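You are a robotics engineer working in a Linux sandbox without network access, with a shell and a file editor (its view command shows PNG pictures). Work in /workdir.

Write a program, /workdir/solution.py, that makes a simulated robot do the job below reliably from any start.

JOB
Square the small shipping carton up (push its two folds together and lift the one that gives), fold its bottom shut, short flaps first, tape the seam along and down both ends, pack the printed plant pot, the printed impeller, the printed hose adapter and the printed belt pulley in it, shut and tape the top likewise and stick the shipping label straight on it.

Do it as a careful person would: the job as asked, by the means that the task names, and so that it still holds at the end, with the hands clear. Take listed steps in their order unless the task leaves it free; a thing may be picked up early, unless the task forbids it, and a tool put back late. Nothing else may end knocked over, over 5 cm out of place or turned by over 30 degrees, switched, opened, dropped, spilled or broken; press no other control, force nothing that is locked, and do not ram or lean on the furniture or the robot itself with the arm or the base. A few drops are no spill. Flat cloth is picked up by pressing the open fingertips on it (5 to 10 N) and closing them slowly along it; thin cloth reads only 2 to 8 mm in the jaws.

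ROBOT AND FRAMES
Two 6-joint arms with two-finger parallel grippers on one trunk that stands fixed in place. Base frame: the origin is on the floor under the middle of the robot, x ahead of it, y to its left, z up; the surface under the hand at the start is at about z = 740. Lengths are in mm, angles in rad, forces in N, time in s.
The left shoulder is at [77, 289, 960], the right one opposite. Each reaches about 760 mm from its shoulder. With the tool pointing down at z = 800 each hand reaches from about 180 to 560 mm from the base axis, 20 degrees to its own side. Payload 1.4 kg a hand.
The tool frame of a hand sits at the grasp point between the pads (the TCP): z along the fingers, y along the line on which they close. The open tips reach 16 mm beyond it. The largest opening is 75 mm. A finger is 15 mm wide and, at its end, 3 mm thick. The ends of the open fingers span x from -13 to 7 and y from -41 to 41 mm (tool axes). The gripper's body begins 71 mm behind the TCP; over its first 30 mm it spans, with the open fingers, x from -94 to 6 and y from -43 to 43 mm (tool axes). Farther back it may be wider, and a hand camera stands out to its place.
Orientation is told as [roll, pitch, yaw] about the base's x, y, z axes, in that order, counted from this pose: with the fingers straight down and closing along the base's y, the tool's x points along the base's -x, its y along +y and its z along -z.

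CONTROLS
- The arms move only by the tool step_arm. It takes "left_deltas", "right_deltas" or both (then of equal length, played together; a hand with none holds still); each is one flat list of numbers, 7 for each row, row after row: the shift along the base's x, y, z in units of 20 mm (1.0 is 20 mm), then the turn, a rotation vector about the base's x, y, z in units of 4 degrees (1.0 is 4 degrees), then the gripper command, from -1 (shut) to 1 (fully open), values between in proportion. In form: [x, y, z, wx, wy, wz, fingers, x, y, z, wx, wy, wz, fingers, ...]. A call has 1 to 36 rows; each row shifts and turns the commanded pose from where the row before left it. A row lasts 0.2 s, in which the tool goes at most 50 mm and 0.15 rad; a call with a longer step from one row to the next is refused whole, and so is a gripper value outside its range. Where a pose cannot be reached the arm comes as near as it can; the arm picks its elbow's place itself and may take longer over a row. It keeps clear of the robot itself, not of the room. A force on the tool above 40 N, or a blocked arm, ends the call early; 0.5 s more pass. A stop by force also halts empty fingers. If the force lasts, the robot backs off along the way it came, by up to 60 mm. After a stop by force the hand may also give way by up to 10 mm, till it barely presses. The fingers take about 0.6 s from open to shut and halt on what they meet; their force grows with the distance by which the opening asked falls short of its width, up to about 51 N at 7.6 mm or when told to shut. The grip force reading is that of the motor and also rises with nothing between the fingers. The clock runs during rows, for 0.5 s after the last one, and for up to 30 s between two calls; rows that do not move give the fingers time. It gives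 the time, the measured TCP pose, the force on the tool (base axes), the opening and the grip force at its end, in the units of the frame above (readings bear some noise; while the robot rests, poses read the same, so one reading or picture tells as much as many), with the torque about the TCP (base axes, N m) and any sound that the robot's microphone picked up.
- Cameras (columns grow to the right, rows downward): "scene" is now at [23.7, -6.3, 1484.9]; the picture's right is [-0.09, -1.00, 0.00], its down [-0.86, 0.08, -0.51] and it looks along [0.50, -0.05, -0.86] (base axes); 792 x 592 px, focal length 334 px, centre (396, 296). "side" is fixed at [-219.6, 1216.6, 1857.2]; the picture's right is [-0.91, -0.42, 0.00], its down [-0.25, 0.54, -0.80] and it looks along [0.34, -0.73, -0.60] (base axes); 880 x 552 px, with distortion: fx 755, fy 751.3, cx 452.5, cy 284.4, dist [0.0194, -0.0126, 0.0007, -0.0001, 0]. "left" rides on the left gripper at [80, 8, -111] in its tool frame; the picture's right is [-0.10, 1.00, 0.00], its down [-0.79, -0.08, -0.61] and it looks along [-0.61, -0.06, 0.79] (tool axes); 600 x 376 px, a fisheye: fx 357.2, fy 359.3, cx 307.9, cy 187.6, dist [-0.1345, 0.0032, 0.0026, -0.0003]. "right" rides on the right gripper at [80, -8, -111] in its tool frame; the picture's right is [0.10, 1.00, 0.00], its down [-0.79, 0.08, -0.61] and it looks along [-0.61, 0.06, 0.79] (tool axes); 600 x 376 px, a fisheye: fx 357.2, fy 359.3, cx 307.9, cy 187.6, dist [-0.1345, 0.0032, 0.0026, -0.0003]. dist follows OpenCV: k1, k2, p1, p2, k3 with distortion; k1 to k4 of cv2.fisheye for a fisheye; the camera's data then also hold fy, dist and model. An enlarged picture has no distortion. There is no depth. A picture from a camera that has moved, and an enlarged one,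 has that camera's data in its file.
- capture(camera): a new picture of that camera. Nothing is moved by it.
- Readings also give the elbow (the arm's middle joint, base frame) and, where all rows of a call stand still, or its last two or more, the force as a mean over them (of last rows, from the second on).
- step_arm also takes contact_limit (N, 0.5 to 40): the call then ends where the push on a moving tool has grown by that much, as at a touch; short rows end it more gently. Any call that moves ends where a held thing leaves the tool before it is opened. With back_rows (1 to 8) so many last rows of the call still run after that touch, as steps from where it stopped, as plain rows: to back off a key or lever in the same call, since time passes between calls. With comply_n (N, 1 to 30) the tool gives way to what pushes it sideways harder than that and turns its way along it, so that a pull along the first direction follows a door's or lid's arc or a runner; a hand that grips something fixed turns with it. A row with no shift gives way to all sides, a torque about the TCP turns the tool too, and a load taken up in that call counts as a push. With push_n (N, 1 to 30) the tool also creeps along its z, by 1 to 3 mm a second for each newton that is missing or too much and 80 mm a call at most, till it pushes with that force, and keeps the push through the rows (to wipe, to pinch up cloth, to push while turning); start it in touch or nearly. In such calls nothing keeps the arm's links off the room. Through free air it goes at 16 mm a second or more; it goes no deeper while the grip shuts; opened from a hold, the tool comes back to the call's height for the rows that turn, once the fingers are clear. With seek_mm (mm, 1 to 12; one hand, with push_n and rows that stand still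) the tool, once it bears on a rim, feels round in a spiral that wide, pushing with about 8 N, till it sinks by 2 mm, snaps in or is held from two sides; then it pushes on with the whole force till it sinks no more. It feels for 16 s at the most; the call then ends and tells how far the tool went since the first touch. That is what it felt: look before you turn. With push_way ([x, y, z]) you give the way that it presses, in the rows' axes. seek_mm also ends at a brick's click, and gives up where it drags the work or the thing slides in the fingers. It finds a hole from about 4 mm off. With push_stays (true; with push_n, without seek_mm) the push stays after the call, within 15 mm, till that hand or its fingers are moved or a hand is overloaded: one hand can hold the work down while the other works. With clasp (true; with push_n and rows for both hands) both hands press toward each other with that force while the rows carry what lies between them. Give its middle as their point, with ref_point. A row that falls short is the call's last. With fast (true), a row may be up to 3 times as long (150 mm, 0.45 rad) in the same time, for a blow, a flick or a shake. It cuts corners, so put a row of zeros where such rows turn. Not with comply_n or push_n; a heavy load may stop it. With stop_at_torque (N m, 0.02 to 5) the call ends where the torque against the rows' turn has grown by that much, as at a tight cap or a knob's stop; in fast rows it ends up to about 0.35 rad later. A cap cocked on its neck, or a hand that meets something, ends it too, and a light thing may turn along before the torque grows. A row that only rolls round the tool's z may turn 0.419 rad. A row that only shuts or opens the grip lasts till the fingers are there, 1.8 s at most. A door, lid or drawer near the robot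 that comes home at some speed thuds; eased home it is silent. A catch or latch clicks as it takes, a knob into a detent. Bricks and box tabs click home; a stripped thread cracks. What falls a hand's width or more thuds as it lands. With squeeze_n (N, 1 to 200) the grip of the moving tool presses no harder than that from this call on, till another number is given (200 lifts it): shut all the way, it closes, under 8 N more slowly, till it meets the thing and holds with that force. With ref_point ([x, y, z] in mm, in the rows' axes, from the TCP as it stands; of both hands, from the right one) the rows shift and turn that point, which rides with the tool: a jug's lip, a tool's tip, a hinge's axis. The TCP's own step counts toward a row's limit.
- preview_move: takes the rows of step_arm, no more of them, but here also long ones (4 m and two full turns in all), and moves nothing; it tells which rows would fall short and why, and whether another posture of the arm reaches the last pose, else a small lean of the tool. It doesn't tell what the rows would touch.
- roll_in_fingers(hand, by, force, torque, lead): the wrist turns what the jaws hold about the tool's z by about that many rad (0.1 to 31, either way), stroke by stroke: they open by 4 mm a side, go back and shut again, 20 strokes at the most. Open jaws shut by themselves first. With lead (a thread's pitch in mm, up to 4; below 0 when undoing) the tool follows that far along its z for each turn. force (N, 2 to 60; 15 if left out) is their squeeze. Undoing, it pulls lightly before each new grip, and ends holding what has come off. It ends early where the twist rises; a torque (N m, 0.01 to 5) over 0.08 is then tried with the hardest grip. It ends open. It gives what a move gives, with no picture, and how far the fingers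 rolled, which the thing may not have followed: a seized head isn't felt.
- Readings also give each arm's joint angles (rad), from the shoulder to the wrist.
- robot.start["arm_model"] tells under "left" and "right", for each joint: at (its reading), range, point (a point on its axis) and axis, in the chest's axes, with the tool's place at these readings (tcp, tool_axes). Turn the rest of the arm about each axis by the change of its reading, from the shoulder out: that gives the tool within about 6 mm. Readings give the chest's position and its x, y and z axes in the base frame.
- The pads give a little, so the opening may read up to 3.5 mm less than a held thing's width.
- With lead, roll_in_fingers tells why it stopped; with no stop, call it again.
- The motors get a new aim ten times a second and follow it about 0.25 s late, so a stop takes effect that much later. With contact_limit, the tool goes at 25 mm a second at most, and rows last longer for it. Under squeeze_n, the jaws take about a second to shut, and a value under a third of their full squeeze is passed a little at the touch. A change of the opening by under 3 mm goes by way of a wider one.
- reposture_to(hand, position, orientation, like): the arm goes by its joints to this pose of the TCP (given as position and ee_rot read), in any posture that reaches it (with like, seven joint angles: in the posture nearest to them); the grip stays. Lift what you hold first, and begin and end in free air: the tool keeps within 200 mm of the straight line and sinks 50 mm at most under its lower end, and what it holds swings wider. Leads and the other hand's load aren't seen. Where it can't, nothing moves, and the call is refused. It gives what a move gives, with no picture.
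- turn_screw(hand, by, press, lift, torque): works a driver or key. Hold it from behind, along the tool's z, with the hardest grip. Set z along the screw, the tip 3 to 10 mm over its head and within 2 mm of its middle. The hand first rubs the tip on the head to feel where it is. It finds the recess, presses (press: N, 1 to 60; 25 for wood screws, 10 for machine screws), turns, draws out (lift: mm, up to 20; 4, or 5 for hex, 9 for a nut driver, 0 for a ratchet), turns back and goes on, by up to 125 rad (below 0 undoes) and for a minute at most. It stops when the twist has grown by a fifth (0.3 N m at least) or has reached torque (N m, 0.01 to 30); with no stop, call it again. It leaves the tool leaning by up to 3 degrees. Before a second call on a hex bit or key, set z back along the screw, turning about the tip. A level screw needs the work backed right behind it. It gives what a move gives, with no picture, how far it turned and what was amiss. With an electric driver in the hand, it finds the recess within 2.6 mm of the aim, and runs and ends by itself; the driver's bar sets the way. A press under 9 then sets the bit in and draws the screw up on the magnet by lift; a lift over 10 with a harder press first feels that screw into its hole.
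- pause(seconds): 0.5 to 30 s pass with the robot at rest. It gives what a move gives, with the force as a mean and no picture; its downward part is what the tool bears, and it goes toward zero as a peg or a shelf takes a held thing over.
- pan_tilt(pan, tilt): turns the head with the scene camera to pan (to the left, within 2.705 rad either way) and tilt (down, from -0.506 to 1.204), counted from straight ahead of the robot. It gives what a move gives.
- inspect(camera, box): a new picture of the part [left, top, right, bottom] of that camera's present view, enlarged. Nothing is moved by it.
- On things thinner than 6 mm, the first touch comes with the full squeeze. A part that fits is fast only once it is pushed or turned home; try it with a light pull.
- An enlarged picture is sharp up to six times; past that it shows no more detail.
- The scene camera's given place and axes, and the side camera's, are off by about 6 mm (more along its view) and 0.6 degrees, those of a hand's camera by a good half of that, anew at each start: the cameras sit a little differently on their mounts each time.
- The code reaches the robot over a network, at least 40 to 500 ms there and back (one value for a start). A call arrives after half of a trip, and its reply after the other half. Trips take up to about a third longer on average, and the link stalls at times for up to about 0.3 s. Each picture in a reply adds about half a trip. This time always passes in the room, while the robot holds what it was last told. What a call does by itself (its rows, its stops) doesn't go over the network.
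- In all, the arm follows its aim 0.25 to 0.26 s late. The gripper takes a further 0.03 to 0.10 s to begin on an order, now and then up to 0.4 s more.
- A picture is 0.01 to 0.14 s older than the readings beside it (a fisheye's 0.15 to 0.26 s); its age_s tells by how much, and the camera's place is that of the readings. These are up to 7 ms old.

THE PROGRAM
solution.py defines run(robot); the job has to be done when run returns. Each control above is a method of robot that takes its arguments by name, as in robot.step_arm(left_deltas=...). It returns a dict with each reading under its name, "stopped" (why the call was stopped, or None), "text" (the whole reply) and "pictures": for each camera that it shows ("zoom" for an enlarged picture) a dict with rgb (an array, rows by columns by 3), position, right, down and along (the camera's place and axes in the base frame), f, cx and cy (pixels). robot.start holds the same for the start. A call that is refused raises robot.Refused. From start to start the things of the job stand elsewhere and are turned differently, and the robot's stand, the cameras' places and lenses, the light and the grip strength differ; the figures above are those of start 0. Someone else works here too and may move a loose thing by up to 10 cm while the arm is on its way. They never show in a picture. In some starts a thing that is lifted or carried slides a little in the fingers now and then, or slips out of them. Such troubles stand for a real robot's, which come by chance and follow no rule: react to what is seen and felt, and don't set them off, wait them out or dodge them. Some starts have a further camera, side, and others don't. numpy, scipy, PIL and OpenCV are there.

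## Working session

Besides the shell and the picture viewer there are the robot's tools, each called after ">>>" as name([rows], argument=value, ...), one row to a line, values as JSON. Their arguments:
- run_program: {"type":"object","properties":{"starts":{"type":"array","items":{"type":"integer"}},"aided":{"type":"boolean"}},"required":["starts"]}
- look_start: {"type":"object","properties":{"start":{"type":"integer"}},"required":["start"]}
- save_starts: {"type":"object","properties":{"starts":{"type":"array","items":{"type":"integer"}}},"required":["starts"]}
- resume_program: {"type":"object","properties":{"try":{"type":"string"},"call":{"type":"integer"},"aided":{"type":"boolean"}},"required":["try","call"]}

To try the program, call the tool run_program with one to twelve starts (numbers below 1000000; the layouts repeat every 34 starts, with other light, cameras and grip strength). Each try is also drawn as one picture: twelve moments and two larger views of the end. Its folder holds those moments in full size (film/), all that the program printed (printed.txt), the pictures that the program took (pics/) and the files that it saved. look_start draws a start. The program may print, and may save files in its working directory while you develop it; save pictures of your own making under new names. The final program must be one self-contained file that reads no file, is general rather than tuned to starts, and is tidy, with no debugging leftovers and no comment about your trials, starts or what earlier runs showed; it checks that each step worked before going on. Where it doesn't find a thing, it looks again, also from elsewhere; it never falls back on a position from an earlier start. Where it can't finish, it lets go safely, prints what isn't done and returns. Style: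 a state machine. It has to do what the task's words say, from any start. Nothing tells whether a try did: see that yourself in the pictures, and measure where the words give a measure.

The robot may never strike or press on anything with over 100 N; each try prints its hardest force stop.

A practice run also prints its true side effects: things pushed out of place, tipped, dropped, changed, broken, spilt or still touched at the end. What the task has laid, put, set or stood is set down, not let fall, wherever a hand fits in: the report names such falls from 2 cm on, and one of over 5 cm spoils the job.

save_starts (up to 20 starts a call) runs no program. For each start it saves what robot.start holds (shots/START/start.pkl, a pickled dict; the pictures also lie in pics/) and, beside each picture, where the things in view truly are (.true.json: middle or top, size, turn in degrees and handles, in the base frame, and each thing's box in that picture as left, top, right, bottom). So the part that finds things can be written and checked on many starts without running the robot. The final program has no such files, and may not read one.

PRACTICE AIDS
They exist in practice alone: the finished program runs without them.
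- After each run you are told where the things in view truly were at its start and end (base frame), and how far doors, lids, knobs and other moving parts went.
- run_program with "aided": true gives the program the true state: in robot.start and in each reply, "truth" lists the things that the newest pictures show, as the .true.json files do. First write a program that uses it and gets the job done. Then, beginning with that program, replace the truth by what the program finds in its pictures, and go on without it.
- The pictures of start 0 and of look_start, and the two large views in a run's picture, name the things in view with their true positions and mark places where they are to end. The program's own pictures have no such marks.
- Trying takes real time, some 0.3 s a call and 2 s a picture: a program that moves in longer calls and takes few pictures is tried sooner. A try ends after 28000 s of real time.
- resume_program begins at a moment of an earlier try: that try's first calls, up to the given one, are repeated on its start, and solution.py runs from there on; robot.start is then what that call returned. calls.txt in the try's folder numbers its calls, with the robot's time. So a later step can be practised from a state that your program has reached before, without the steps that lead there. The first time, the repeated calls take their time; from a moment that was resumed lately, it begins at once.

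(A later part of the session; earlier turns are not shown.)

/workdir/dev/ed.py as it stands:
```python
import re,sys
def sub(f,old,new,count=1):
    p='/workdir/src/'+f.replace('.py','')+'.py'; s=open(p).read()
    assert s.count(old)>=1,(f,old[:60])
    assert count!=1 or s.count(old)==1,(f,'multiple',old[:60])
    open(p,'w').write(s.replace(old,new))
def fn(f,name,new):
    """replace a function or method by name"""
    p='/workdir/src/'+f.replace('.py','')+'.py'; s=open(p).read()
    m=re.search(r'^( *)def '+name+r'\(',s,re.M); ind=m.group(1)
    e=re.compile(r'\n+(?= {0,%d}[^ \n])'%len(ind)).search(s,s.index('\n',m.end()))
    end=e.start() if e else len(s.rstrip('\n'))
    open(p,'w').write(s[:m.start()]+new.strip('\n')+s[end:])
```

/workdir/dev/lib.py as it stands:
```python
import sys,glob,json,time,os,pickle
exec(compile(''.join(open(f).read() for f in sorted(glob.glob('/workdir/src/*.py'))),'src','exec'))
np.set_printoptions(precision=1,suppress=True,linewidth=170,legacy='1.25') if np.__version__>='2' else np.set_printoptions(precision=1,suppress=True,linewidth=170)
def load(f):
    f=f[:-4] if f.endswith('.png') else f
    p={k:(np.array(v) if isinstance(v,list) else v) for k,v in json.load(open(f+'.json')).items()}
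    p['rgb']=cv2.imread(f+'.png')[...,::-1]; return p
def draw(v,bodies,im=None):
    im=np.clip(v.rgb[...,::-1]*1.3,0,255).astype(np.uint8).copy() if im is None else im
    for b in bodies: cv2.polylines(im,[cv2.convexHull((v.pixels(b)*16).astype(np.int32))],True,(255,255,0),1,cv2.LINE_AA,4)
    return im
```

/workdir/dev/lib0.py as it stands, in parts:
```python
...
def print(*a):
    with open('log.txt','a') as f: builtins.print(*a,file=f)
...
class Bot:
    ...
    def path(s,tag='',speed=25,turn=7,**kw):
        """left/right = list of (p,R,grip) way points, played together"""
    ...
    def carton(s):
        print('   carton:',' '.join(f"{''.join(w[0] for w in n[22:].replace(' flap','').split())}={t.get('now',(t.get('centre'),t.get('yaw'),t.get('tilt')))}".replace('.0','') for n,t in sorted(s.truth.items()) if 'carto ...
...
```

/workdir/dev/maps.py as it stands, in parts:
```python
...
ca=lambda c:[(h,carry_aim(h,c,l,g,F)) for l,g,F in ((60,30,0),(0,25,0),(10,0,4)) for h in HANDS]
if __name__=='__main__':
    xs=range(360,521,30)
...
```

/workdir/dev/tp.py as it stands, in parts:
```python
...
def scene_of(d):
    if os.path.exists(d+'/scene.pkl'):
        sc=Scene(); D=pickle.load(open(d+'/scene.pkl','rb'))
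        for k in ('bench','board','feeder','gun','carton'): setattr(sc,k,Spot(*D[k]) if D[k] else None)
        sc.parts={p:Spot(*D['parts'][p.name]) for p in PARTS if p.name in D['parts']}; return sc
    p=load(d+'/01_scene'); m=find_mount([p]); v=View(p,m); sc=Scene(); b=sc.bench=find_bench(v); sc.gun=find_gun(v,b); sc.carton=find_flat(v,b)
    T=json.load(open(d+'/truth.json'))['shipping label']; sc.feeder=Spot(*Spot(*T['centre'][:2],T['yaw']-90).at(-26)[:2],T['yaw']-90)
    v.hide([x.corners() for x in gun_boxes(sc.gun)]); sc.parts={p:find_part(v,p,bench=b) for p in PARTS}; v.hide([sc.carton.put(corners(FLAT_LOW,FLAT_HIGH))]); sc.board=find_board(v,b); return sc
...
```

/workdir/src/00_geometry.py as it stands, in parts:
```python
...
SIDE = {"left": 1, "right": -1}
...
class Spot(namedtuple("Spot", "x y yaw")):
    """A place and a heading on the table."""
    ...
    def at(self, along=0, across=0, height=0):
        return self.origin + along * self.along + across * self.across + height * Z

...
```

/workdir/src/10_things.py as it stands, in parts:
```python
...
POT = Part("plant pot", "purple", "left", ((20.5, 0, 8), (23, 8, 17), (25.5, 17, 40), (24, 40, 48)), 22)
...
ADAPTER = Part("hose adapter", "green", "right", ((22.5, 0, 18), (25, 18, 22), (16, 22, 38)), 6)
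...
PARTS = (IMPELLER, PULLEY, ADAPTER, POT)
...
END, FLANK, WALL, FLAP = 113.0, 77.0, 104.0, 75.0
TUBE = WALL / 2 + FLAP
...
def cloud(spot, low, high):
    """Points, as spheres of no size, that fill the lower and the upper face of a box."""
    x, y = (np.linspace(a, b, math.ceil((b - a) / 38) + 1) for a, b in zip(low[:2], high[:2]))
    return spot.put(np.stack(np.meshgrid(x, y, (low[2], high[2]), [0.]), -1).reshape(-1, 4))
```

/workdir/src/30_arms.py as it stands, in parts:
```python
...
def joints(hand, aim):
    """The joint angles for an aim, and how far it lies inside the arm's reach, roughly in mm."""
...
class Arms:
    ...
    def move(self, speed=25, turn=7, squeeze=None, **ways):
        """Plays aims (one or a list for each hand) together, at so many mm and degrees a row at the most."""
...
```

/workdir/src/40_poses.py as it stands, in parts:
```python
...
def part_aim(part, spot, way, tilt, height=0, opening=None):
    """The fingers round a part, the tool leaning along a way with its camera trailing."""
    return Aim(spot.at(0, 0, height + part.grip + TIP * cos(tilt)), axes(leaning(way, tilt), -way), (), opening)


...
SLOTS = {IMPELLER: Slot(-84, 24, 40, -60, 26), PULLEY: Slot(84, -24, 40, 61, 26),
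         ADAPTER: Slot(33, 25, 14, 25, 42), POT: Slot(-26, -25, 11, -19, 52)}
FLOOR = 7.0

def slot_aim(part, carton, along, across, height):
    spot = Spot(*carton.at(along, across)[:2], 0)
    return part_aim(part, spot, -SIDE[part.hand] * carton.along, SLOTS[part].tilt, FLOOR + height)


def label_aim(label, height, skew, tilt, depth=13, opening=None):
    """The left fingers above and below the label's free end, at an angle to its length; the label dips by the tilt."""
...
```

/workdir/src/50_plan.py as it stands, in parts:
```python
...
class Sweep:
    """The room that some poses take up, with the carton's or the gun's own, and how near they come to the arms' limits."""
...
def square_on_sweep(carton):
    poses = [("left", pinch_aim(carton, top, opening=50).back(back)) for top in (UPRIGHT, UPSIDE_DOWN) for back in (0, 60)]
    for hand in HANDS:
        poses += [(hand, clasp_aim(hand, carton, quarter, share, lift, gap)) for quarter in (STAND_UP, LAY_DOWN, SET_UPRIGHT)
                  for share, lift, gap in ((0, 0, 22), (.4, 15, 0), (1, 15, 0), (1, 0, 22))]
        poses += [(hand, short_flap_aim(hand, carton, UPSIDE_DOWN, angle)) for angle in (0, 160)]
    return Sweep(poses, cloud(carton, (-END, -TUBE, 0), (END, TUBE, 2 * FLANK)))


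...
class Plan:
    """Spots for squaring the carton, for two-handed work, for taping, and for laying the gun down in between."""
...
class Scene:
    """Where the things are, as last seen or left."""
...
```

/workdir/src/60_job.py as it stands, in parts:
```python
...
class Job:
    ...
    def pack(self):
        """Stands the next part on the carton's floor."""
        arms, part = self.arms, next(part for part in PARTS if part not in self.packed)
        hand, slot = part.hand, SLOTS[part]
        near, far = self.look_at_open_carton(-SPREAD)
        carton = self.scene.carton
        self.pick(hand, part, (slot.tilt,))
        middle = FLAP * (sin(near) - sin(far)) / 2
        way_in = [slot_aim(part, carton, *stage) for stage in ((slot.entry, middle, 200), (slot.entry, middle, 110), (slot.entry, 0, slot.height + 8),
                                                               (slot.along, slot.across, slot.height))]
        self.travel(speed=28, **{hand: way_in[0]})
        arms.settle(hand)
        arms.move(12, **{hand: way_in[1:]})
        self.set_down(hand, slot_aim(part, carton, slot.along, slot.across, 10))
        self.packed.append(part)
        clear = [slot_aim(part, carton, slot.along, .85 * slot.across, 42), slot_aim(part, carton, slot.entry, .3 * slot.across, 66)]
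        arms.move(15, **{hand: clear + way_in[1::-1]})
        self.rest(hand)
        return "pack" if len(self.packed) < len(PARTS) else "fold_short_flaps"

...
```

```bash
cd /workdir && cat src/20_vision.py
```

```text
# ---------------------------------------------------------------- pictures

# Colours after white balance: hue from, hue to, saturation from, to, brightness from, to (the table's is 1).
COLOURS = {"purple": (245, 295, .3, 1, .08, 2), "red": (345, 12, .42, 1, .12, 2), "green": (95, 160, .3, 1, .08, 2),
           "yellow": (38, 58, .5, 1, .2, 2), "orange": (18, 37, .56, 1, .15, 2), "brown": (18, 44, .2, .56, .12, 1.6),
           "card": (18, 44, .2, 1, .1, 1.8), "pink": (345, 18, .15, .42, .12, 2),
           "black": (0, 360, 0, 1, 0, .22), "slate": (0, 360, 0, .3, 0, .55),
           "grey": (0, 360, 0, .14, .42, 2), "tan": (18, 52, .1, 1, .1, 1.8), "navy": (195, 255, .1, .55, .08, .8)}


class View:
    """A picture with its camera; mount is the camera's small error in place (mm) and turn (degrees), in its own axes."""

    def __init__(self, picture, mount=np.zeros(6), white=None):
        given = np.column_stack([picture[k] for k in ("right", "down", "along")])
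        self.position = vec(picture["position"]) + given @ mount[:3]
        self.axes = given @ Rotation.from_rotvec(np.radians(mount[3:])).as_matrix()
        self.focal = vec(picture["f"], picture.get("fy", picture["f"]))
        self.centre = vec(picture["cx"], picture["cy"]) - .5
        self.rgb = np.asarray(picture["rgb"], np.float32)
        self.size = self.rgb.shape[:2]
        self.white = white
        self.seen = np.ones(self.size, np.uint8)
        self.hsv = None

    def pixels(self, points):
        local = (points - self.position) @ self.axes
        return self.centre + self.focal * local[..., :2] / np.maximum(local[..., 2:], 1)

    def on_level(self, pixels, z):
        slopes = (np.asarray(pixels, float) - self.centre) / self.focal
        rays = slopes @ self.axes[:, :2].T + self.axes[:, 2]
        return self.position + rays * (z - self.position[2]) / rays[..., 2:]

    def sample(self, image, points):
        """The image's values where the points (rows by columns by 3) show; NaN outside of it."""
        at = self.pixels(points).astype(np.float32)
        return cv2.remap(np.asarray(image, np.float32), at[..., 0], at[..., 1], cv2.INTER_LINEAR, borderValue=(np.nan,) * 3)

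    def find_white(self):
        """The table's colour: the middle one of the bright, colourless pixels that show the table's level."""
        grid = np.stack(np.meshgrid(np.arange(200., 750, 8), np.arange(-450., 450, 8), [TABLE]), -1)[:, :, 0]
        colours = self.sample(self.rgb, grid).reshape(-1, 3)
        colours = colours[np.isfinite(colours).all(1)]
        plain = colours[colours.min(1) > .72 * colours.max(1)]
        if len(plain) < 20:
            return np.full(3, 140, np.float32)
        return np.median(plain[plain.sum(1) > .6 * np.percentile(plain.sum(1), 85)], 0)

    def colour(self, *names):
        if self.hsv is None:
            white = self.find_white() if self.white is None else self.white
            self.hsv = cv2.split(cv2.cvtColor(cv2.GaussianBlur(self.rgb, (0, 0), .7) / white, cv2.COLOR_RGB2HSV))
        hue, saturation, value = self.hsv
        mask = np.zeros(self.size, bool)
        for h0, h1, s0, s1, v0, v1 in (COLOURS[name] for name in names):
            mask |= ((hue - h0) % 360 <= (h1 - h0 if h1 > h0 else h1 + 360 - h0)) & (saturation >= s0) & (saturation <= s1) \
                & (value >= v0) & (value <= v1)
        return mask

    def silhouette(self, bodies):
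        """The mask of some convex bodies, each given by its points."""
        mask = np.zeros(self.size, np.uint8)
        for body in bodies:
            hull = cv2.convexHull(np.clip(self.pixels(body) * 16, -1e6, 1e6).astype(np.int32))
            cv2.fillConvexPoly(mask, hull, 1, cv2.LINE_8, 4)
        return mask

    def hide(self, bodies):
        self.seen[self.silhouette(bodies) > 0] = 0

    def hide_spheres(self, spheres, grown=10):
        depths = (spheres[:, :3] - self.position) @ self.axes[:, 2]
        for (u, v), depth, radius in zip(self.pixels(spheres[:, :3]), depths, spheres[:, 3]):
            if depth > 60 and abs(u) + abs(v) < 1e4:
                stretch = math.hypot(1, norm((vec(u, v) - self.centre) / self.focal))
                cv2.circle(self.seen, (int(u), int(v)), int((radius + grown) * stretch * self.focal[0] / depth), 0, -1)

    def evidence(self, mask, neutral=None):
        """+1 where the mask is set, -1 where it is not, and 0 where nothing can be told."""
        votes = np.where(mask, 1, -1).astype(np.float32) * self.seen
        return votes if neutral is None else votes * (mask | ~neutral)

    def blobs(self, mask, z, least_area):
        """The middles of the mask's patches on a level, largest first."""
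        _, _, stats, middles = cv2.connectedComponentsWithStats((mask & (self.seen > 0)).astype(np.uint8))
        found = []
        for area, middle in sorted(zip(stats[1:, 4], map(tuple, middles[1:])), reverse=True)[:30]:
            point = self.on_level(middle, z)
            if area * (norm(point - self.position) / self.focal[0]) ** 2 > least_area:
                found.append(point)
        return found


class Match:
    """Fits a model to a picture. The model gives, for its parameters, a list of convex bodies for each evidence."""

    def __init__(self, view, model, *evidences):
        self.view, self.model, self.evidences = view, model, evidences

    def score(self, values):
        return sum(cv2.mean(evidence, mask)[0] * cv2.countNonZero(mask)
                   for evidence, mask in zip(self.evidences, map(self.view.silhouette, self.model(values))))

    def best(self, guesses, step):
        values = vec(max(guesses, key=self.score))
        for scale in (1, .3):
            simplex = np.vstack([values, values + np.diag(vec(step) * scale)])
            values = minimize(lambda v: -self.score(v), values, method="Nelder-Mead",
                              options=dict(initial_simplex=simplex, xatol=.2, fatol=2, maxfev=70 * len(values))).x
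        return values

    def quality(self, values):
        """The share of the model's visible silhouette that has the right colour; 0 where little of it shows."""
        masks = [self.view.silhouette(bodies) > 0 for bodies in self.model(values)]
        votes = np.concatenate([evidence[mask] for evidence, mask in zip(self.evidences, masks)])
        return float((votes > 0).sum() / max(np.count_nonzero(votes), .35 * len(votes), 1))

    def spill(self, values):
        """The share of a rim round the silhouette that has the model's colour too."""
        mask = self.view.silhouette(self.model(values)[0])
        width = max(3, int(.2 * math.sqrt(mask.sum())))
        rim = cv2.dilate(mask, np.ones((2 * width + 1,) * 2, np.uint8)) > cv2.dilate(mask, np.ones((3, 3), np.uint8))
        return float((self.evidences[0][rim] > 0).mean()) if rim.any() else 1.0


def find_mount(pictures):
    """The head camera's error, from where the edges of the robot's own dark plate show."""
    rim = [(PLATE_FRONT, PLATE_SIDE, PLATE_TOP), (PLATE_FRONT, -PLATE_SIDE, PLATE_TOP),
           (PLATE_BACK, -PLATE_SIDE, PLATE_TOP), (PLATE_BACK, PLATE_SIDE, PLATE_TOP)]
    points = np.vstack([np.linspace(a, b, 34)[1:-1] for a, b in zip(rim, rim[1:] + rim[:1])])
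    outward = np.repeat([X, -Y, -X, Y], 32, 0)
    cameras = [{**picture, "rgb": np.zeros((1, 1, 3))} for picture in pictures]
    mount = np.zeros(6)
    for reach, noise in ((28, 4), (10, 1.5), (5, .8)):
        edges = []
        for picture in pictures:
            view = View(picture, mount)
            lines = points[:, None] + np.arange(-reach - 4, reach + 4.1, .5)[:, None] * outward[:, None]
            red = cv2.GaussianBlur(view.sample(view.rgb[..., 0], lines), (9, 1), 1.5)
            brighter = np.nan_to_num((red[:, 8:] - red[:, :-8]) / (red[:, :-8] + 25)) > .3
            good = np.isfinite(red).all(1) & brighter.any(1)
            at = np.nan_to_num((red[:, 5:-3] - red[:, 3:-5]) * brighter).argmax(1) + 4
            edges.append((good, view.pixels(lines[np.arange(len(at)), at])[good]))

        def misfit(trial):
            gaps = [((View(camera, trial).on_level(pixels, PLATE_TOP) - points[good]) * outward[good]).sum(1)
                    for camera, (good, pixels) in zip(cameras, edges)]
            return np.concatenate(gaps + [trial / vec(4, 4, 8, .4, .4, .4)])

        mount = least_squares(misfit, mount, loss="cauchy", f_scale=noise).x
    return mount


def find_bench(view):
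    """The spot where the yellow line meets the table's front edge, with x along the line."""
    grid = np.stack(np.meshgrid(np.arange(150., 1150, 2), np.arange(-700., 900, 2), [TABLE]), -1)[:, :, 0]
    yellow = (np.nan_to_num(view.sample(view.colour("yellow"), grid)) > .4).astype(np.uint8)
    lines = cv2.HoughLines(yellow, 1, math.pi / 360, 90)
    if lines is None:
        return None
    offset, angle = lines[0, 0]
    rows, columns = np.nonzero(yellow)
    on_line = np.abs(columns * math.cos(angle) + rows * math.sin(angle) - offset) < 7
    dx, dy, x, y = cv2.fitLine(grid[rows[on_line], columns[on_line], :2].astype(np.float32), cv2.DIST_HUBER, 0, .01, .01)[:, 0]
    line = Spot(float(x), float(y), wrap(azimuth((dx, dy)), 180))
    ahead = np.arange(-700., 0, 1)
    strip = line.put(np.stack(np.meshgrid(ahead, np.arange(-750., 0, 10), [0.]), -1)[:, :, 0])
    grey = np.nan_to_num(view.sample(view.colour("grey"), strip)) > .5
    grey &= strip[..., 0] > view.on_level(view.pixels(vec(PLATE_FRONT, 0, PLATE_TOP)), TABLE)[0]
    first = [ahead[row.argmax()] for row in cv2.erode(grey.astype(np.uint8), np.ones((1, 7), np.uint8)) if row.any()]
    if len(first) < 10:
        return None
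    return Spot(*line.at(np.percentile(first, 30) - 6)[:2], line.yaw)


def work_top(bench, height=0):
    """The part of the table on which the job's things stand."""
    return bench.put(corners((3, -1010, 0), (620, 75, height)))


def find_gun(view, bench):
    inside = view.silhouette([work_top(bench)]) > 0
    roll = view.evidence(view.colour("orange", "red") & inside, view.colour("black"))
    handle, roller = view.evidence(view.colour("red") & inside), view.evidence(view.colour("black", "tan"))

    def model(v):
        return [[Spot(*v).put(body + GUN_HALF * Z)] for body in (GUN_ROLL, GUN_HANDLE, GUN_ROLLER)]

    match = Match(view, model, roll, handle, roller)
    for middle in view.blobs(view.colour("orange") & inside, TABLE + 35, 3000)[:3]:
        guesses = [(*(middle + shift * X - rot(Z, yaw) @ vec(33, 11, 0))[:2], yaw) for yaw in range(-180, 180, 8) for shift in (0, 20)]
        values = match.best(guesses, (8, 8, 4))
        if match.quality(values) > .75:
            return Spot(*values)
    return None


def refine_gun(view, gun, height=None):
    """The gun's spot as a hand's camera sees it, on a table of that height, or None where it is not about there."""
    def model(v):
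        return [[Spot(*v).put(body + (GUN_HALF + (height or 0)) * Z)] for body in (GUN_ROLL, GUN_HANDLE)]

    hand = view.colour("black", "slate")
    match = Match(view, model, view.evidence(view.colour("card", "red"), hand), view.evidence(view.colour("red"), hand))
    values = match.best([(gun.x + x, gun.y + y, gun.yaw) for x in (-12, 0, 12) for y in (-12, 0, 12)], (6, 6, 3))
    return Spot(*values) if match.quality(values) > .6 else None


def refine_grip(view, tool, grip):
    """How the gun leans sideways in a hand, from where its roll and its tape show, or None where they do not."""
    def model(v):
        turn = tool.axes @ (rot(Y, v[0]) @ rot(Z, v[1]) @ grip.axes).T
        return [[tool.position + (body - grip.position) @ turn.T for body in (GUN_ROLL, GUN_TAPE)]]

    view.seen[:] = 1
    match = Match(view, model, view.evidence(view.colour("orange", "red"), view.colour("black", "slate", "brown", "pink")))
    values = match.best([(lean, pitch) for lean in (-6, 0, 6) for pitch in (-6, 0, 6)], (3, 3))
    return grip._replace(axes=rot(Y, values[0]) @ grip.axes) if match.quality(values) > .8 else None


def part_match(view, part, mask):
    """A part's model: its place, and optionally how high it seems to stand."""
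    drums = [drum(0, 0, *d) for d in part.drums]
    return Match(view, lambda v: [[body + (v[0], v[1], TABLE + sum(v[2:])) for body in drums]], view.evidence(mask, view.colour("black")))


def find_part(view, part, bench):
    mask = view.colour(part.colour) & (view.silhouette([work_top(bench)]) > 0)
    match = part_match(view, part, mask)
    width = int(28 * view.focal[0] / (view.position[2] - TABLE)) | 1
    found = []
    for middle in view.blobs(cv2.blur(mask.astype(np.float32), (width, width)) > .6, TABLE + part_size(part)[1] / 2, 20)[:6]:
        values = match.best([middle[:2]], (6, 6))
        found.append((match.quality(values) - match.spill(values), *values))
    return Spot(*max(found)[1:], 0) if found and max(found)[0] > .6 else None


def refine_part(view, part, spot, height=None):
    """A part's spot as a hand's camera sees it, or None where it is not about there.

    How far off it is follows from its size and from the table's height, which may have been felt.
    """
    match = part_match(view, part, view.colour(part.colour))
    values = match.best([(spot.x + x, spot.y + y, z) for x in range(-30, 31, 15) for y in range(-30, 31, 15) for z in (-8, 8, 24)], (6, 6, 6))
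    if match.quality(values) < .85 or match.spill(values) > .15:
        return None
    ray = values + (TABLE + part_size(part)[1] / 2) * Z - view.position
    height, doubt = (0, 9) if height is None else (height, 4)
    stretch = ray[2] * (height - values[2]) / (ray[2] ** 2 + (doubt / .035) ** 2)
    return Spot(*(values + stretch * ray)[:2], 0)


def find_board(view, bench):
    match = Match(view, lambda v: [board_pictures(Spot(*v))], view.evidence(view.colour("tan")))
    guesses = [(*bench.at(ahead, right)[:2], bench.yaw) for ahead in range(240, 540, 25) for right in range(250, 700, 25)]
    values = match.best(guesses, (15, 15, 5))
    return Spot(*values) if match.quality(values) > .6 else None


def find_flat(view, bench):
    """The flat carton; the slots between the flaps of its upper layer tell which way round it lies."""
    brown = view.colour("brown")
    match = Match(view, lambda v: [[Spot(*v).put(corners(FLAT_LOW, FLAT_HIGH))]], view.evidence(brown, view.colour("black")))
    middle_offset = (FLAT_LOW[0] + FLAT_HIGH[0]) / 2
    solid = cv2.morphologyEx(brown.astype(np.uint8), cv2.MORPH_CLOSE, np.ones((7, 7), np.uint8))
    solid = cv2.morphologyEx(solid, cv2.MORPH_OPEN, np.ones((9, 9), np.uint8)) > 0
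    for middle in view.blobs(solid & (view.silhouette([work_top(bench)]) > 0), TABLE + 10, 15000)[:2]:
        guesses = [(*(middle + shift * X - middle_offset * heading(yaw))[:2], yaw) for yaw in range(0, 180, 6) for shift in (-15, 10)]
        values = match.best(guesses, (10, 10, 4))
        if match.quality(values) > .93 and match.spill(values) < .2:
            one = Spot(*values)
            other = Spot(*one.at(2 * middle_offset)[:2], wrap(one.yaw + 180))
            slots = vec([[(FLAT_SLOT + dx, side * y, 10) for dx in range(-8, 9)] for y in range(62, 118, 5) for side in (1, -1)])
            return min(one, other, key=lambda spot: np.nanmean(view.sample(view.hsv[2], spot.put(slots)).min(1)))
    return None


def find_label(view, bench):
    """The label on its dark feeder: its middle, with x towards its free end."""
    dark = view.colour("navy", "black") & (view.silhouette([work_top(bench, 80)]) > 0) & (view.seen > 0)
    speck = np.ones((int(view.focal[0] / 220) | 1,) * 2, np.uint8)
    dark = cv2.morphologyEx(dark.astype(np.uint8), cv2.MORPH_OPEN, speck)
    patches = cv2.findContours(cv2.morphologyEx(dark, cv2.MORPH_CLOSE, speck, iterations=3), cv2.RETR_EXTERNAL, cv2.CHAIN_APPROX_SIMPLE)[0]
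    paper = cv2.morphologyEx((view.hsv[2] > .8).astype(np.uint8), cv2.MORPH_CLOSE, speck, iterations=3) > 0
    label = LABEL + vec(LABEL_AHEAD, 0, LABEL_HEIGHT)
    for hull in sorted(map(cv2.convexHull, patches), key=cv2.contourArea, reverse=True)[:4]:
        feeder = cv2.fillConvexPoly(np.zeros(view.size, np.uint8), hull, 1) > 0
        match = Match(view, lambda v: [[Spot(*v).put(FEEDER)], [Spot(*v).put(label)]], view.evidence(feeder), view.evidence(paper))
        for middle in view.blobs(feeder, TABLE + 40, 12000):
            values = match.best([(*middle[:2], yaw) for yaw in range(-180, 180, 8)], (8, 8, 5))
            if match.quality(values) > .85 and match.spill(values) < .1:
                return Spot(*Spot(*values).at(LABEL_AHEAD)[:2], wrap(values[2]))
    return None


def refine_label(view, carton, label, raised=0):
    """The label's spot on the carton's top, its free end raised so high, or None where it is not about there."""
    def model(v):
        flat, rising = corners((-57, -38, 1), (25, 38, 1)), corners((25, -38, 1), (57, 38, 1))
        rising[4:, 2] += raised
        return [[Spot(*v).put(body + UPRIGHT * Z) for body in (flat, rising)]]

    view.seen &= view.silhouette([carton.put(corners((4 - END, 4 - FLANK, UPRIGHT), (END - 4, FLANK - 4, UPRIGHT)))])
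    match = Match(view, model, view.evidence(view.colour("grey"), view.colour("black", "slate")))
    values = match.best([(label.x + x, label.y + y, label.yaw) for x in (-20, 0, 20) for y in (-20, 0, 20)], (6, 6, 5))
    return Spot(*values) if match.quality(values) > .8 else None


def fit_carton(view, guess, shape, extra=(), reach=0):
    """Fits shape(*extra) to the picture near a guess; gives its spot, the extra values and the fit's quality."""
    match = Match(view, lambda v: [[Spot(*v[:3]).put(body) for body in shape(*v[3:])]], view.evidence(view.colour("card"), view.colour("black")))
    shifts = np.arange(-reach, reach + 1, 25)
    guesses = [(guess.x + x, guess.y + y, guess.yaw + yaw, *extra) for x in shifts for y in shifts for yaw in ((-20, 0, 20) if reach else (0,))]
    values = match.best(guesses, (8, 8, 4) + (8,) * len(extra))
    return Spot(*values[:3]), values[3:], match.quality(values) - match.spill(values)


def find_posture(view, guess, depth, height):
    """About where the squared carton is, and which way up, by where its dark inside or its tape shows."""
    spot, _, quality = fit_carton(view, guess, lambda: [corners((-END, -depth / 2, 0), (END, depth / 2, height))], (), 100)
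    top = view.silhouette([spot.put(corners((-95, -65, height), (95, 65, height)))]) & view.seen > 0
    near = view.silhouette([spot.put(corners((-95, depth / 2, 20), (95, depth / 2, 150)))]) & view.seen > 0
    if quality < .6 or min(top.sum(), near.sum()) < 100:
        raise Trouble("the carton was not found")
    _, saturation, value = view.hsv
    if np.percentile(value[top], 12) < .55 * np.percentile(value[top], 90):
        return spot, "open"
    stripes = [np.percentile(saturation[face], 88) - np.percentile(saturation[face], 25) for face in (top, near)]
    return spot, "upside down" if stripes[0] > .11 else "backwards" if stripes[1] > .11 else "lying"


class Eyes:
    """The head's camera, corrected by its mount's error, and the hands' cameras."""

    def __init__(self, robot, arms):
        self.robot, self.arms = robot, arms
        self.mount, self.white, self.camera = np.zeros(6), None, None

    def picture(self, pan, tilt):
        self.arms.note(self.robot.pan_tilt(pan=pan, tilt=tilt))
        picture = self.robot.capture(camera="scene")["pictures"]["scene"]
        self.camera = View(picture)
        return picture

    def calibrate(self):
        pictures = [self.picture(0, tilt) for tilt in (1.2, 1.05)]
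        self.mount = find_mount(pictures)
        self.white = View(pictures[-1], self.mount).find_white()
        return self.view(pictures[-1])

    def view(self, picture):
        view = View(picture, self.mount, self.white)
        for hand in HANDS:
            view.hide_spheres(self.arms.spheres(hand))
        return view

    def overview(self):
        return self.view(self.robot.capture(camera="scene")["pictures"]["scene"])

    def close_up(self, point, half):
        """An enlarged picture that reaches so many mm to either side of a point."""
        rows, columns = self.camera.size
        wide = min(half * self.camera.focal[0] / ((point - self.camera.position) @ self.camera.axes[:, 2]), columns / 2)
        reach = vec(wide, wide * rows / columns)
        middle = np.clip(self.camera.pixels(point), reach, vec(columns, rows) - reach)
        box = [int(v) for v in (*(middle - reach), *(middle + reach))]
        return self.view(self.robot.inspect(camera="scene", box=box)["pictures"]["zoom"])

    def from_hand(self, hand):
        self.arms.pause(.5)
        view = View(self.robot.inspect(camera=hand, box=[60, 38, 540, 338])["pictures"]["zoom"])
        colours = view.rgb[::4, ::4].reshape(-1, 3)
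        plain = colours[(colours.min(1) > .72 * colours.max(1)) & (colours.max(1) > 70)]
        view.white = np.median(plain, 0) if len(plain) > 200 else self.white
        return view
```

```bash
cd /workdir && cat dev/tp.py | head -40; ls dev/*.pkl view | head -20; nproc
```

```text
exec(open('/workdir/dev/lib.py').read())
def scene_of(d):
    if os.path.exists(d+'/scene.pkl'):
        sc=Scene(); D=pickle.load(open(d+'/scene.pkl','rb'))
        for k in ('bench','board','feeder','gun','carton'): setattr(sc,k,Spot(*D[k]) if D[k] else None)
        sc.parts={p:Spot(*D['parts'][p.name]) for p in PARTS if p.name in D['parts']}; return sc
    p=load(d+'/01_scene'); m=find_mount([p]); v=View(p,m); sc=Scene(); b=sc.bench=find_bench(v); sc.gun=find_gun(v,b); sc.carton=find_flat(v,b)
    T=json.load(open(d+'/truth.json'))['shipping label']; sc.feeder=Spot(*Spot(*T['centre'][:2],T['yaw']-90).at(-26)[:2],T['yaw']-90)
    v.hide([x.corners() for x in gun_boxes(sc.gun)]); sc.parts={p:find_part(v,p,bench=b) for p in PARTS}; v.hide([sc.carton.put(corners(FLAT_LOW,FLAT_HIGH))]); sc.board=find_board(v,b); return sc
def sketch(sc,pl,moves,name):
    im=np.full((330,560,3),255,np.uint8); P=lambda p:np.int32(np.c_[(560-p[:,1])*.45,(880-p[:,0])*.45])
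    def poly(p,c): cv2.polylines(im,[cv2.convexHull(P(p))],True,c,1,cv2.LINE_AA)
    poly(table_box(sc.bench).corners(),(0,0,0)); poly(TRUNK[0].corners(),(0,0,0))
    for b in sc.boxes(): poly(b.corners(),(130,130,130))
    poly(pl.squaring.put(corners(FLAT_LOW,FLAT_HIGH)),(0,120,255)); poly(pl.square_on.put(standing_shape(1)),(0,160,0)); poly(pl.taping.put(standing_shape(1)),(255,0,0))
    for b in gun_boxes(pl.parking): poly(b.corners(),(0,0,255))
    for a,b in moves: cv2.arrowedLine(im,*map(tuple,P(vec(a.origin,b.origin)).tolist()),(255,0,255),2)
    cv2.putText(im,name,(5,320),0,.6,(0,0,0),2); return im
ims=[]
for d in sys.argv[1:]:
    sc=scene_of(d); t=time.time(); pl=Plan(sc); I=lambda s:'%d,%d,%d'%s
    def info(sw,obs): return 'r%d t%d o%d'%(sw.reach,clearance(sw.spheres,TRUNK),clearance(sw.spheres,obs))
    o='%s e%d F %s %s%s| S %s %s| T %s %s| P %s c%d'%(d[9:],sc.bench.x,I(pl.squaring),info(squaring_sweep(pl.squaring),pl.fixed),'' if pl.squaring is sc.carton else ' drag',I(pl.square_on),info(square_on_sweep(pl.square_on),pl.fixed),I(pl.taping),info(taping_sweep(pl.taping),pl.fixed),I(pl.parking),pl.parking_cost(pl.parking))
    mv=[]
    for p in sc.parts:
        s=pl.better_spot(p)
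        if s: mv.append((sc.parts[p],s)); sc.parts[p]=s
    busy=pl.busy(); print(o,'| parts',[int(pl.part_cost(p,s,busy)) for p,s in sc.parts.items()],'mv',len(mv),'t%d'%(time.time()-t)); ims.append(sketch(sc,pl,mv,d[9:]))
while len(ims)%3: ims.append(ims[0]*0)
cv2.imwrite('view/a.png',np.vstack([np.hstack(ims[i:i+3]) for i in range(0,len(ims),3)]))
view:
a.png
b.png
2ls: cannot access 'dev/*.pkl': No such file or directory
```

```bash
cd /workdir && ls runs/*/scene.pkl | wc -l; ls runs/*/scene.pkl | sed 's/.*start//;s/\/.*//' | sort -n | uniq | tr '\n' ' '; ls -d runs/* | tail -5; ls runs/*/01_scene.png 2>/dev/null | wc -l; ls runs/*/01_scene.png | sed 's/.*start//;s/\/.*//' | sort -n | uniq | tr '\n' ' '
```

```text
9
0 13 22 runs/056_start0
runs/057_start0
runs/058_start0
runs/059_start0
runs/060_start0
43
0 1 2 5 6 7 8 9 10 13 19 20 22 25 28 
```

```bash
cd /workdir && cat > dev/plans.py <<'E'
exec(open('/workdir/dev/lib.py').read())
src=open('/workdir/dev/tp.py').read(); exec(src[src.index('def scene_of'):src.index('def sketch')])
if not os.path.exists('dev/scenes.pkl'):
    D={}
    for f in sorted(glob.glob('runs/*/01_scene.png'))+sorted(glob.glob('runs/*/scene.pkl')):
        d=os.path.dirname(f); n=int(d.split('start')[1])%34
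        if n in D and not f.endswith('pkl'): continue
        try:
            sc=scene_of(d); D[n]={**{k:getattr(sc,k) and tuple(getattr(sc,k)) for k in ('bench','board','feeder','gun','carton')},'parts':{p.name:tuple(v) for p,v in sc.parts.items()}}
        except Exception as e: print(d,repr(e)[:60])
    pickle.dump(D,open('dev/scenes.pkl','wb'))
def scenes():
    for n,D in sorted(pickle.load(open('dev/scenes.pkl','rb')).items()):
        sc=Scene()
        for k in ('bench','board','feeder','gun','carton'): setattr(sc,k,Spot(*D[k]) if D[k] else None)
        sc.parts={p:Spot(*D['parts'][p.name]) for p in PARTS if p.name in D['parts']}; yield n,sc
if __name__=='__main__':
  for n,sc in scenes():
    pl=Plan(sc); c=pl.square_on
    print(n,'e%d'%sc.bench.x,np.array(c),np.array(pl.taping),[[int(joints(p.hand,slot_aim(p,c,a,0,h))[1]) for a,h in ((s.entry,200),(s.entry,110),(s.along,0))] for p,s in SLOTS.items()])
E
time python3 dev/plans.py
```

```text
runs/004_start9 FileNotFoundError(2, 'No such file or directory')
runs/005_start9 AttributeError("'NoneType' object has no attribute 'put'")
runs/006_start8 FileNotFoundError(2, 'No such file or directory')
runs/007_start8 FileNotFoundError(2, 'No such file or directory')
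runs/008_start8 FileNotFoundError(2, 'No such file or directory')
runs/009_start8 FileNotFoundError(2, 'No such file or directory')
runs/010_start8 FileNotFoundError(2, 'No such file or directory')
runs/011_start8 FileNotFoundError(2, 'No such file or directory')
runs/012_start8 FileNotFoundError(2, 'No such file or directory')
runs/013_start8 FileNotFoundError(2, 'No such file or directory')
runs/014_start8 FileNotFoundError(2, 'No such file or directory')
runs/015_start8 FileNotFoundError(2, 'No such file or directory')
runs/016_start8 FileNotFoundError(2, 'No such file or directory')
runs/017_start8 FileNotFoundError(2, 'No such file or directory')
runs/018_start8 FileNotFoundError(2, 'No such file or directory')
runs/019_start8 FileNotFoundError(2, 'No such file or directory')
runs/020_start8 FileNotFoundError(2, 'No such file or directory')
runs/021_start8 FileNotFoundError(2, 'No such file or directory')
runs/022_start8 FileNotFoundError(2, 'No such file or directory')
runs/023_start8 FileNotFoundError(2, 'No such file or directory')
runs/024_start8 FileNotFoundError(2, 'No such file or directory')
runs/025_start8 FileNotFoundError(2, 'No such file or directory')
runs/026_start8 FileNotFoundError(2, 'No such file or directory')
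runs/027_start8 FileNotFoundError(2, 'No such file or directory')
runs/028_start8 FileNotFoundError(2, 'No such file or directory')
runs/029_start8 FileNotFoundError(2, 'No such file or directory')
runs/030_start8 FileNotFoundError(2, 'No such file or directory')
runs/031_start8 FileNotFoundError(2, 'No such file or directory')
runs/034_start7 AttributeError("'NoneType' object has no attribute 'axes'")
runs/039_start8 FileNotFoundError(2, 'No such file or directory')
0 e247 [386.  20.  90.] [446. -80. 135.] [[87, 126, 134], [64, 102, 109], [3, 43, 64], [6, 59, 85]]
1 e196 [438. -60.  90.] [446. -80. 135.] [[8, 40, 43], [62, 100, 112], [12, 53, 75], [-63, -27, -6]]
2 e245 [416. -40.  90.] [446. -80. 135.] [[35, 69, 73], [71, 110, 121], [20, 59, 81], [-37, 0, 22]]
5 e346 [438. -20.  90.] [476. -60. 135.] [[29, 63, 69], [46, 82, 92], [-29, 32, 52], [-39, -3, 20]]
6 e197 [386. -20.  90.] [ 402. -120.  135.] [[66, 103, 109], [85, 124, 134], [29, 69, 91], [-38, 33, 57]]
9 e196 [370. -40.  90.] [446. -80. 135.] [[66, 102, 106], [105, 147, 159], [50, 92, 116], [-36, 29, 53]]
10 e295 [410.   0.  90.] [446. -80. 135.] [[60, 96, 103], [58, 95, 103], [-8, 40, 60], [-40, 30, 54]]
13 e296 [400.  40.  90.] [446. -80. 135.] [[85, 125, 135], [44, 79, 85], [-22, 21, 40], [7, 61, 88]]
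19 e249 [424.   0.  90.] [446. -80. 135.] [[49, 85, 92], [47, 84, 92], [-27, 30, 50], [-38, 20, 44]]
20 e248 [424.   0.  90.] [446. -80. 135.] [[49, 85, 92], [47, 84, 92], [-27, 30, 50], [-38, 20, 44]]
22 e345 [438.   0.  90.] [476. -60. 135.] [[39, 74, 81], [37, 73, 80], [-25, 20, 39], [-37, 10, 33]]
25 e244 [394. -20.  90.] [424. -80. 135.] [[61, 97, 103], [79, 118, 128], [24, 64, 85], [-38, 28, 52]]
28 e245 [416.   0.  90.] [ 416. -120.  135.] [[55, 92, 98], [53, 90, 98], [-27, 36, 56], [-39, 26, 50]]
real	0m30.324s
user	0m29.979s
sys	0m0.447s
```

```bash
cd /workdir && cat > /tmp/e.py <<'E'
import sys; sys.path.insert(0,'/workdir/dev')
from ed import *
fn('40_poses','slot_aim','''
def slot_aim(part, carton, along, across, height):
    """The hand with a part, so high over the carton's floor. High up it leans more, which lengthens its reach."""
    tilt = max(SLOTS[part].tilt, np.interp(height, (75, 120, 200), (11, 24, 38)))
    return part_aim(part, Spot(*carton.at(along, across)[:2], 0), -SIDE[part.hand] * carton.along, tilt, FLOOR + height)
''')
sub('50_plan','''    return Sweep(poses, cloud(carton, (-END, -TUBE, 0), (END, TUBE, 2 * FLANK)))''','''    poses += [(part.hand, slot_aim(part, carton, SLOTS[part].entry, 0, height)) for part in (ADAPTER, POT) for height in (75, 200)]
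    return Sweep(poses, cloud(carton, (-END, -TUBE, 0), (END, TUBE, 2 * FLANK)))''')
sub('60_job','''        way_in = [slot_aim(part, carton, *stage) for stage in ((slot.entry, middle, 200), (slot.entry, middle, 110), (slot.entry, 0, slot.height + 8),
                                                               (slot.along, slot.across, slot.height))]
''','''        way_in = [slot_aim(part, carton, slot.entry, middle, height) for height in (200, 120, 75)]
''')
sub('60_job','''arms.move(12, **{hand: way_in[1:]})''','''arms.move(12, **{hand: way_in[1:] + [slot_aim(part, carton, slot.entry, 0, slot.height + 8), slot_aim(part, carton, slot.along, slot.across, slot.height)]})''')
sub('60_job','way_in[1::-1]','way_in[::-1]')
E
python3 /tmp/e.py; sed -i 's/((s.entry,200),(s.entry,110),(s.along,0))/((s.entry,200),(s.entry,120),(s.entry,75),(s.along,0))/' dev/plans.py; python3 dev/plans.py; ./mk none "job.visits=Counter()"
```

```text
0 e247 [386.  20.  90.] [446. -80. 135.] [[87, 122, 136, 134], [64, 98, 112, 109], [76, 70, 54, 64], [88, 90, 71, 85]]
1 e196 [370. -60.  90.] [446. -80. 135.] [[54, 86, 99, 92], [114, 153, 169, 171], [121, 126, 117, 129], [61, 53, 26, 38]]
2 e245 [378. -40.  90.] [446. -80. 135.] [[60, 94, 106, 101], [99, 137, 152, 152], [108, 110, 99, 111], [66, 60, 36, 48]]
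5 e346 [432.   0.  90.] [476. -60. 135.] [[43, 76, 88, 85], [41, 74, 87, 85], [52, 48, 35, 44], [46, 45, 26, 38]]
6 e197 [386. -20.  90.] [ 402. -120.  135.] [[66, 100, 113, 109], [85, 121, 135, 134], [94, 93, 81, 91], [71, 67, 45, 57]]
9 e196 [370.  40.  90.] [446. -80. 135.] [[107, 145, 160, 159], [64, 97, 111, 106], [77, 68, 51, 60], [107, 112, 95, 110]]
10 e295 [410.   0.  90.] [446. -80. 135.] [[60, 93, 106, 103], [58, 91, 105, 103], [68, 64, 51, 60], [62, 61, 42, 54]]
13 e296 [410.   0.  90.] [446. -80. 135.] [[60, 93, 106, 103], [58, 91, 105, 103], [68, 64, 51, 60], [62, 61, 42, 54]]
19 e249 [410.   0.  90.] [446. -80. 135.] [[60, 93, 106, 103], [58, 91, 105, 103], [68, 64, 51, 60], [62, 61, 42, 54]]
20 e248 [410.   0.  90.] [446. -80. 135.] [[60, 93, 106, 103], [58, 91, 105, 103], [68, 64, 51, 60], [62, 61, 42, 54]]
22 e345 [438.   0.  90.] [476. -60. 135.] [[39, 71, 83, 81], [37, 69, 82, 80], [47, 43, 30, 39], [41, 40, 21, 33]]
25 e244 [394. -20.  90.] [424. -80. 135.] [[61, 94, 107, 103], [79, 114, 128, 128], [89, 87, 75, 85], [65, 61, 39, 52]]
28 e245 [416.   0.  90.] [ 416. -120.  135.] [[55, 88, 101, 98], [53, 87, 100, 98], [64, 60, 46, 56], [58, 57, 37, 50]]
02:36:09
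```

>>> resume_program(try="runs/060_start0", call=272, aided=true)

```text
start 0: the program ran to its end; ended at 765 s after 94 calls; force stops 0; side effects: order box left top is still touched; order gun is still touched; order box back top is still touched; order box front top is still touched; picture: runs/061_start0/film.png
truly, at the start (base frame, mm): small shipping carton middle [407.0, -21.0, 742.0], turned -72.0 degrees; printed plant pot middle [387.0, 366.0, 764.0], turned 66.0 degrees; small shipping carton inside top [364.0, -34.0, 818.0], turned -72.0 degrees; printed impeller middle [389.0, 205.0, 753.0], turned 149.0 degrees; printed hose adapter middle [301.0, -304.0, 759.0], turned -127.0 degrees; printed belt pulley middle [286.0, -426.0, 751.0], turned -105.0 degrees; shipping label middle [524.0, 278.0, 815.0], turned -57.0 degrees; small shipping carton back bottom flap middle [368.0, -191.0, 751.0], turned to 0.0 degrees (shut 90.0, open 0.0); small shipping carton front bottom flap middle [322.0, -48.0, 742.0], turned to 0.0 degrees (shut 90.0, open 0.0); small shipping carton left bottom flap middle [315.0, -13.0, 748.0], turned to 0.0 degrees (shut 90.0, open 0.0); small shipping carton back wall middle [453.0, -163.0, 751.0], turned to 178.0 degrees (shut 90.0, open 0.0); small shipping carton left wall middle [396.0, 13.0, 748.0], turned to 2.0 degrees (shut 90.0, open 0.0); small shipping carton left top flap middle [477.0, 39.0, 748.0], turned to 0.0 degrees (shut 90.0, open 0.0); small shipping carton back top flap middle [537.0, -136.0, 751.0], turned to 0.0 degrees (shut 90.0, open 0.0); small shipping carton front top flap middle [491.0, 7.0, 742.0], turned to 0.0 degrees (shut 90.0, open 0.0); label feeder middle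 [546.0, 292.0, 777.0], turned -57.0 degrees
truly, at the end (base frame, mm): small shipping carton middle [440.0, 83.0, 792.0], turned -9.0 degrees; printed plant pot middle [417.0, -24.0, 767.0], turned 53.0 degrees; printed impeller middle [487.0, 3.0, 760.0], turned 68.0 degrees; printed hose adapter middle [389.0, 32.0, 766.0], turned 62.0 degrees; printed belt pulley middle [350.0, 0.0, 758.0], turned 117.0 degrees; shipping label middle [524.0, 278.0, 815.0], turned -57.0 degrees; small shipping carton left top flap middle [351.0, 18.0, 835.0], turned to 96.6 degrees (shut 90.0, open 0.0); small shipping carton back top flap middle [407.0, -81.0, 879.0], turned to -20.7 degrees (shut 90.0, open 0.0); red tape gun middle [367.0, -499.0, 843.0], turned -132.0 degrees; small shipping carton back wall middle [409.0, -68.0, 792.0], turned to 87.6 degrees (shut 90.0, open 0.0); small shipping carton front top flap middle [435.0, 50.0, 861.0], turned to 62.4 degrees (shut 90.0, open 0.0); small shipping carton left wall middle [314.0, 25.0, 792.0], turned to 92.4 degrees (shut 90.0, open 0.0); small shipping carton right top flap middle [498.0, -2.0, 840.0], turned to 89.0 degrees (shut 90.0, open 0.0); small shipping carton front bottom flap middle [434.0, 45.0, 742.0], turned to 90.1 degrees (shut 90.0, open 0.0); small shipping carton right bottom flap middle [498.0, -2.0, 745.0], turned to 89.8 degrees (shut 90.0, open 0.0); small shipping carton right wall middle [535.0, -10.0, 792.0], turned to 92.4 degrees (shut 90.0, open 0.0)
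truly, parts that move: small shipping carton back bottom flap turns from 90 (shut) to 0 (open) degrees: 0 at the start, 0 to 90 on the way, 90 at the end; small shipping carton front bottom flap turns from 90 (shut) to 0 (open) degrees: 0 at the start, 0 to 90.7 on the way, 90.1 at the end; small shipping carton left bottom flap turns from 90 (shut) to 0 (open) degrees: 0 at the start, 0 to 97.4 on the way, 89.8 at the end; small shipping carton back wall turns from 90 (shut) to 0 (open) degrees: 178 at the start, 87.5 to 178 on the way, 87.6 at the end; small shipping carton left wall turns from 90 (shut) to 0 (open) degrees: 2 at the start, 2 to 92.4 on the way, 92.4 at the end; small shipping carton left top flap turns from 90 (shut) to 0 (open) degrees: 0 at the start, -20.4 to 144.4 on the way, 96.6 at the end; small shipping carton back top flap turns from 90 (shut) to 0 (open) degrees: 0 at the start, -20.7 to 26.2 on the way, -20.7 at the end; small shipping carton front top flap turns from 90 (shut) to 0 (open) degrees: 0 at the start, -0.7 to 62.4 on the way, 62.4 at the end
```

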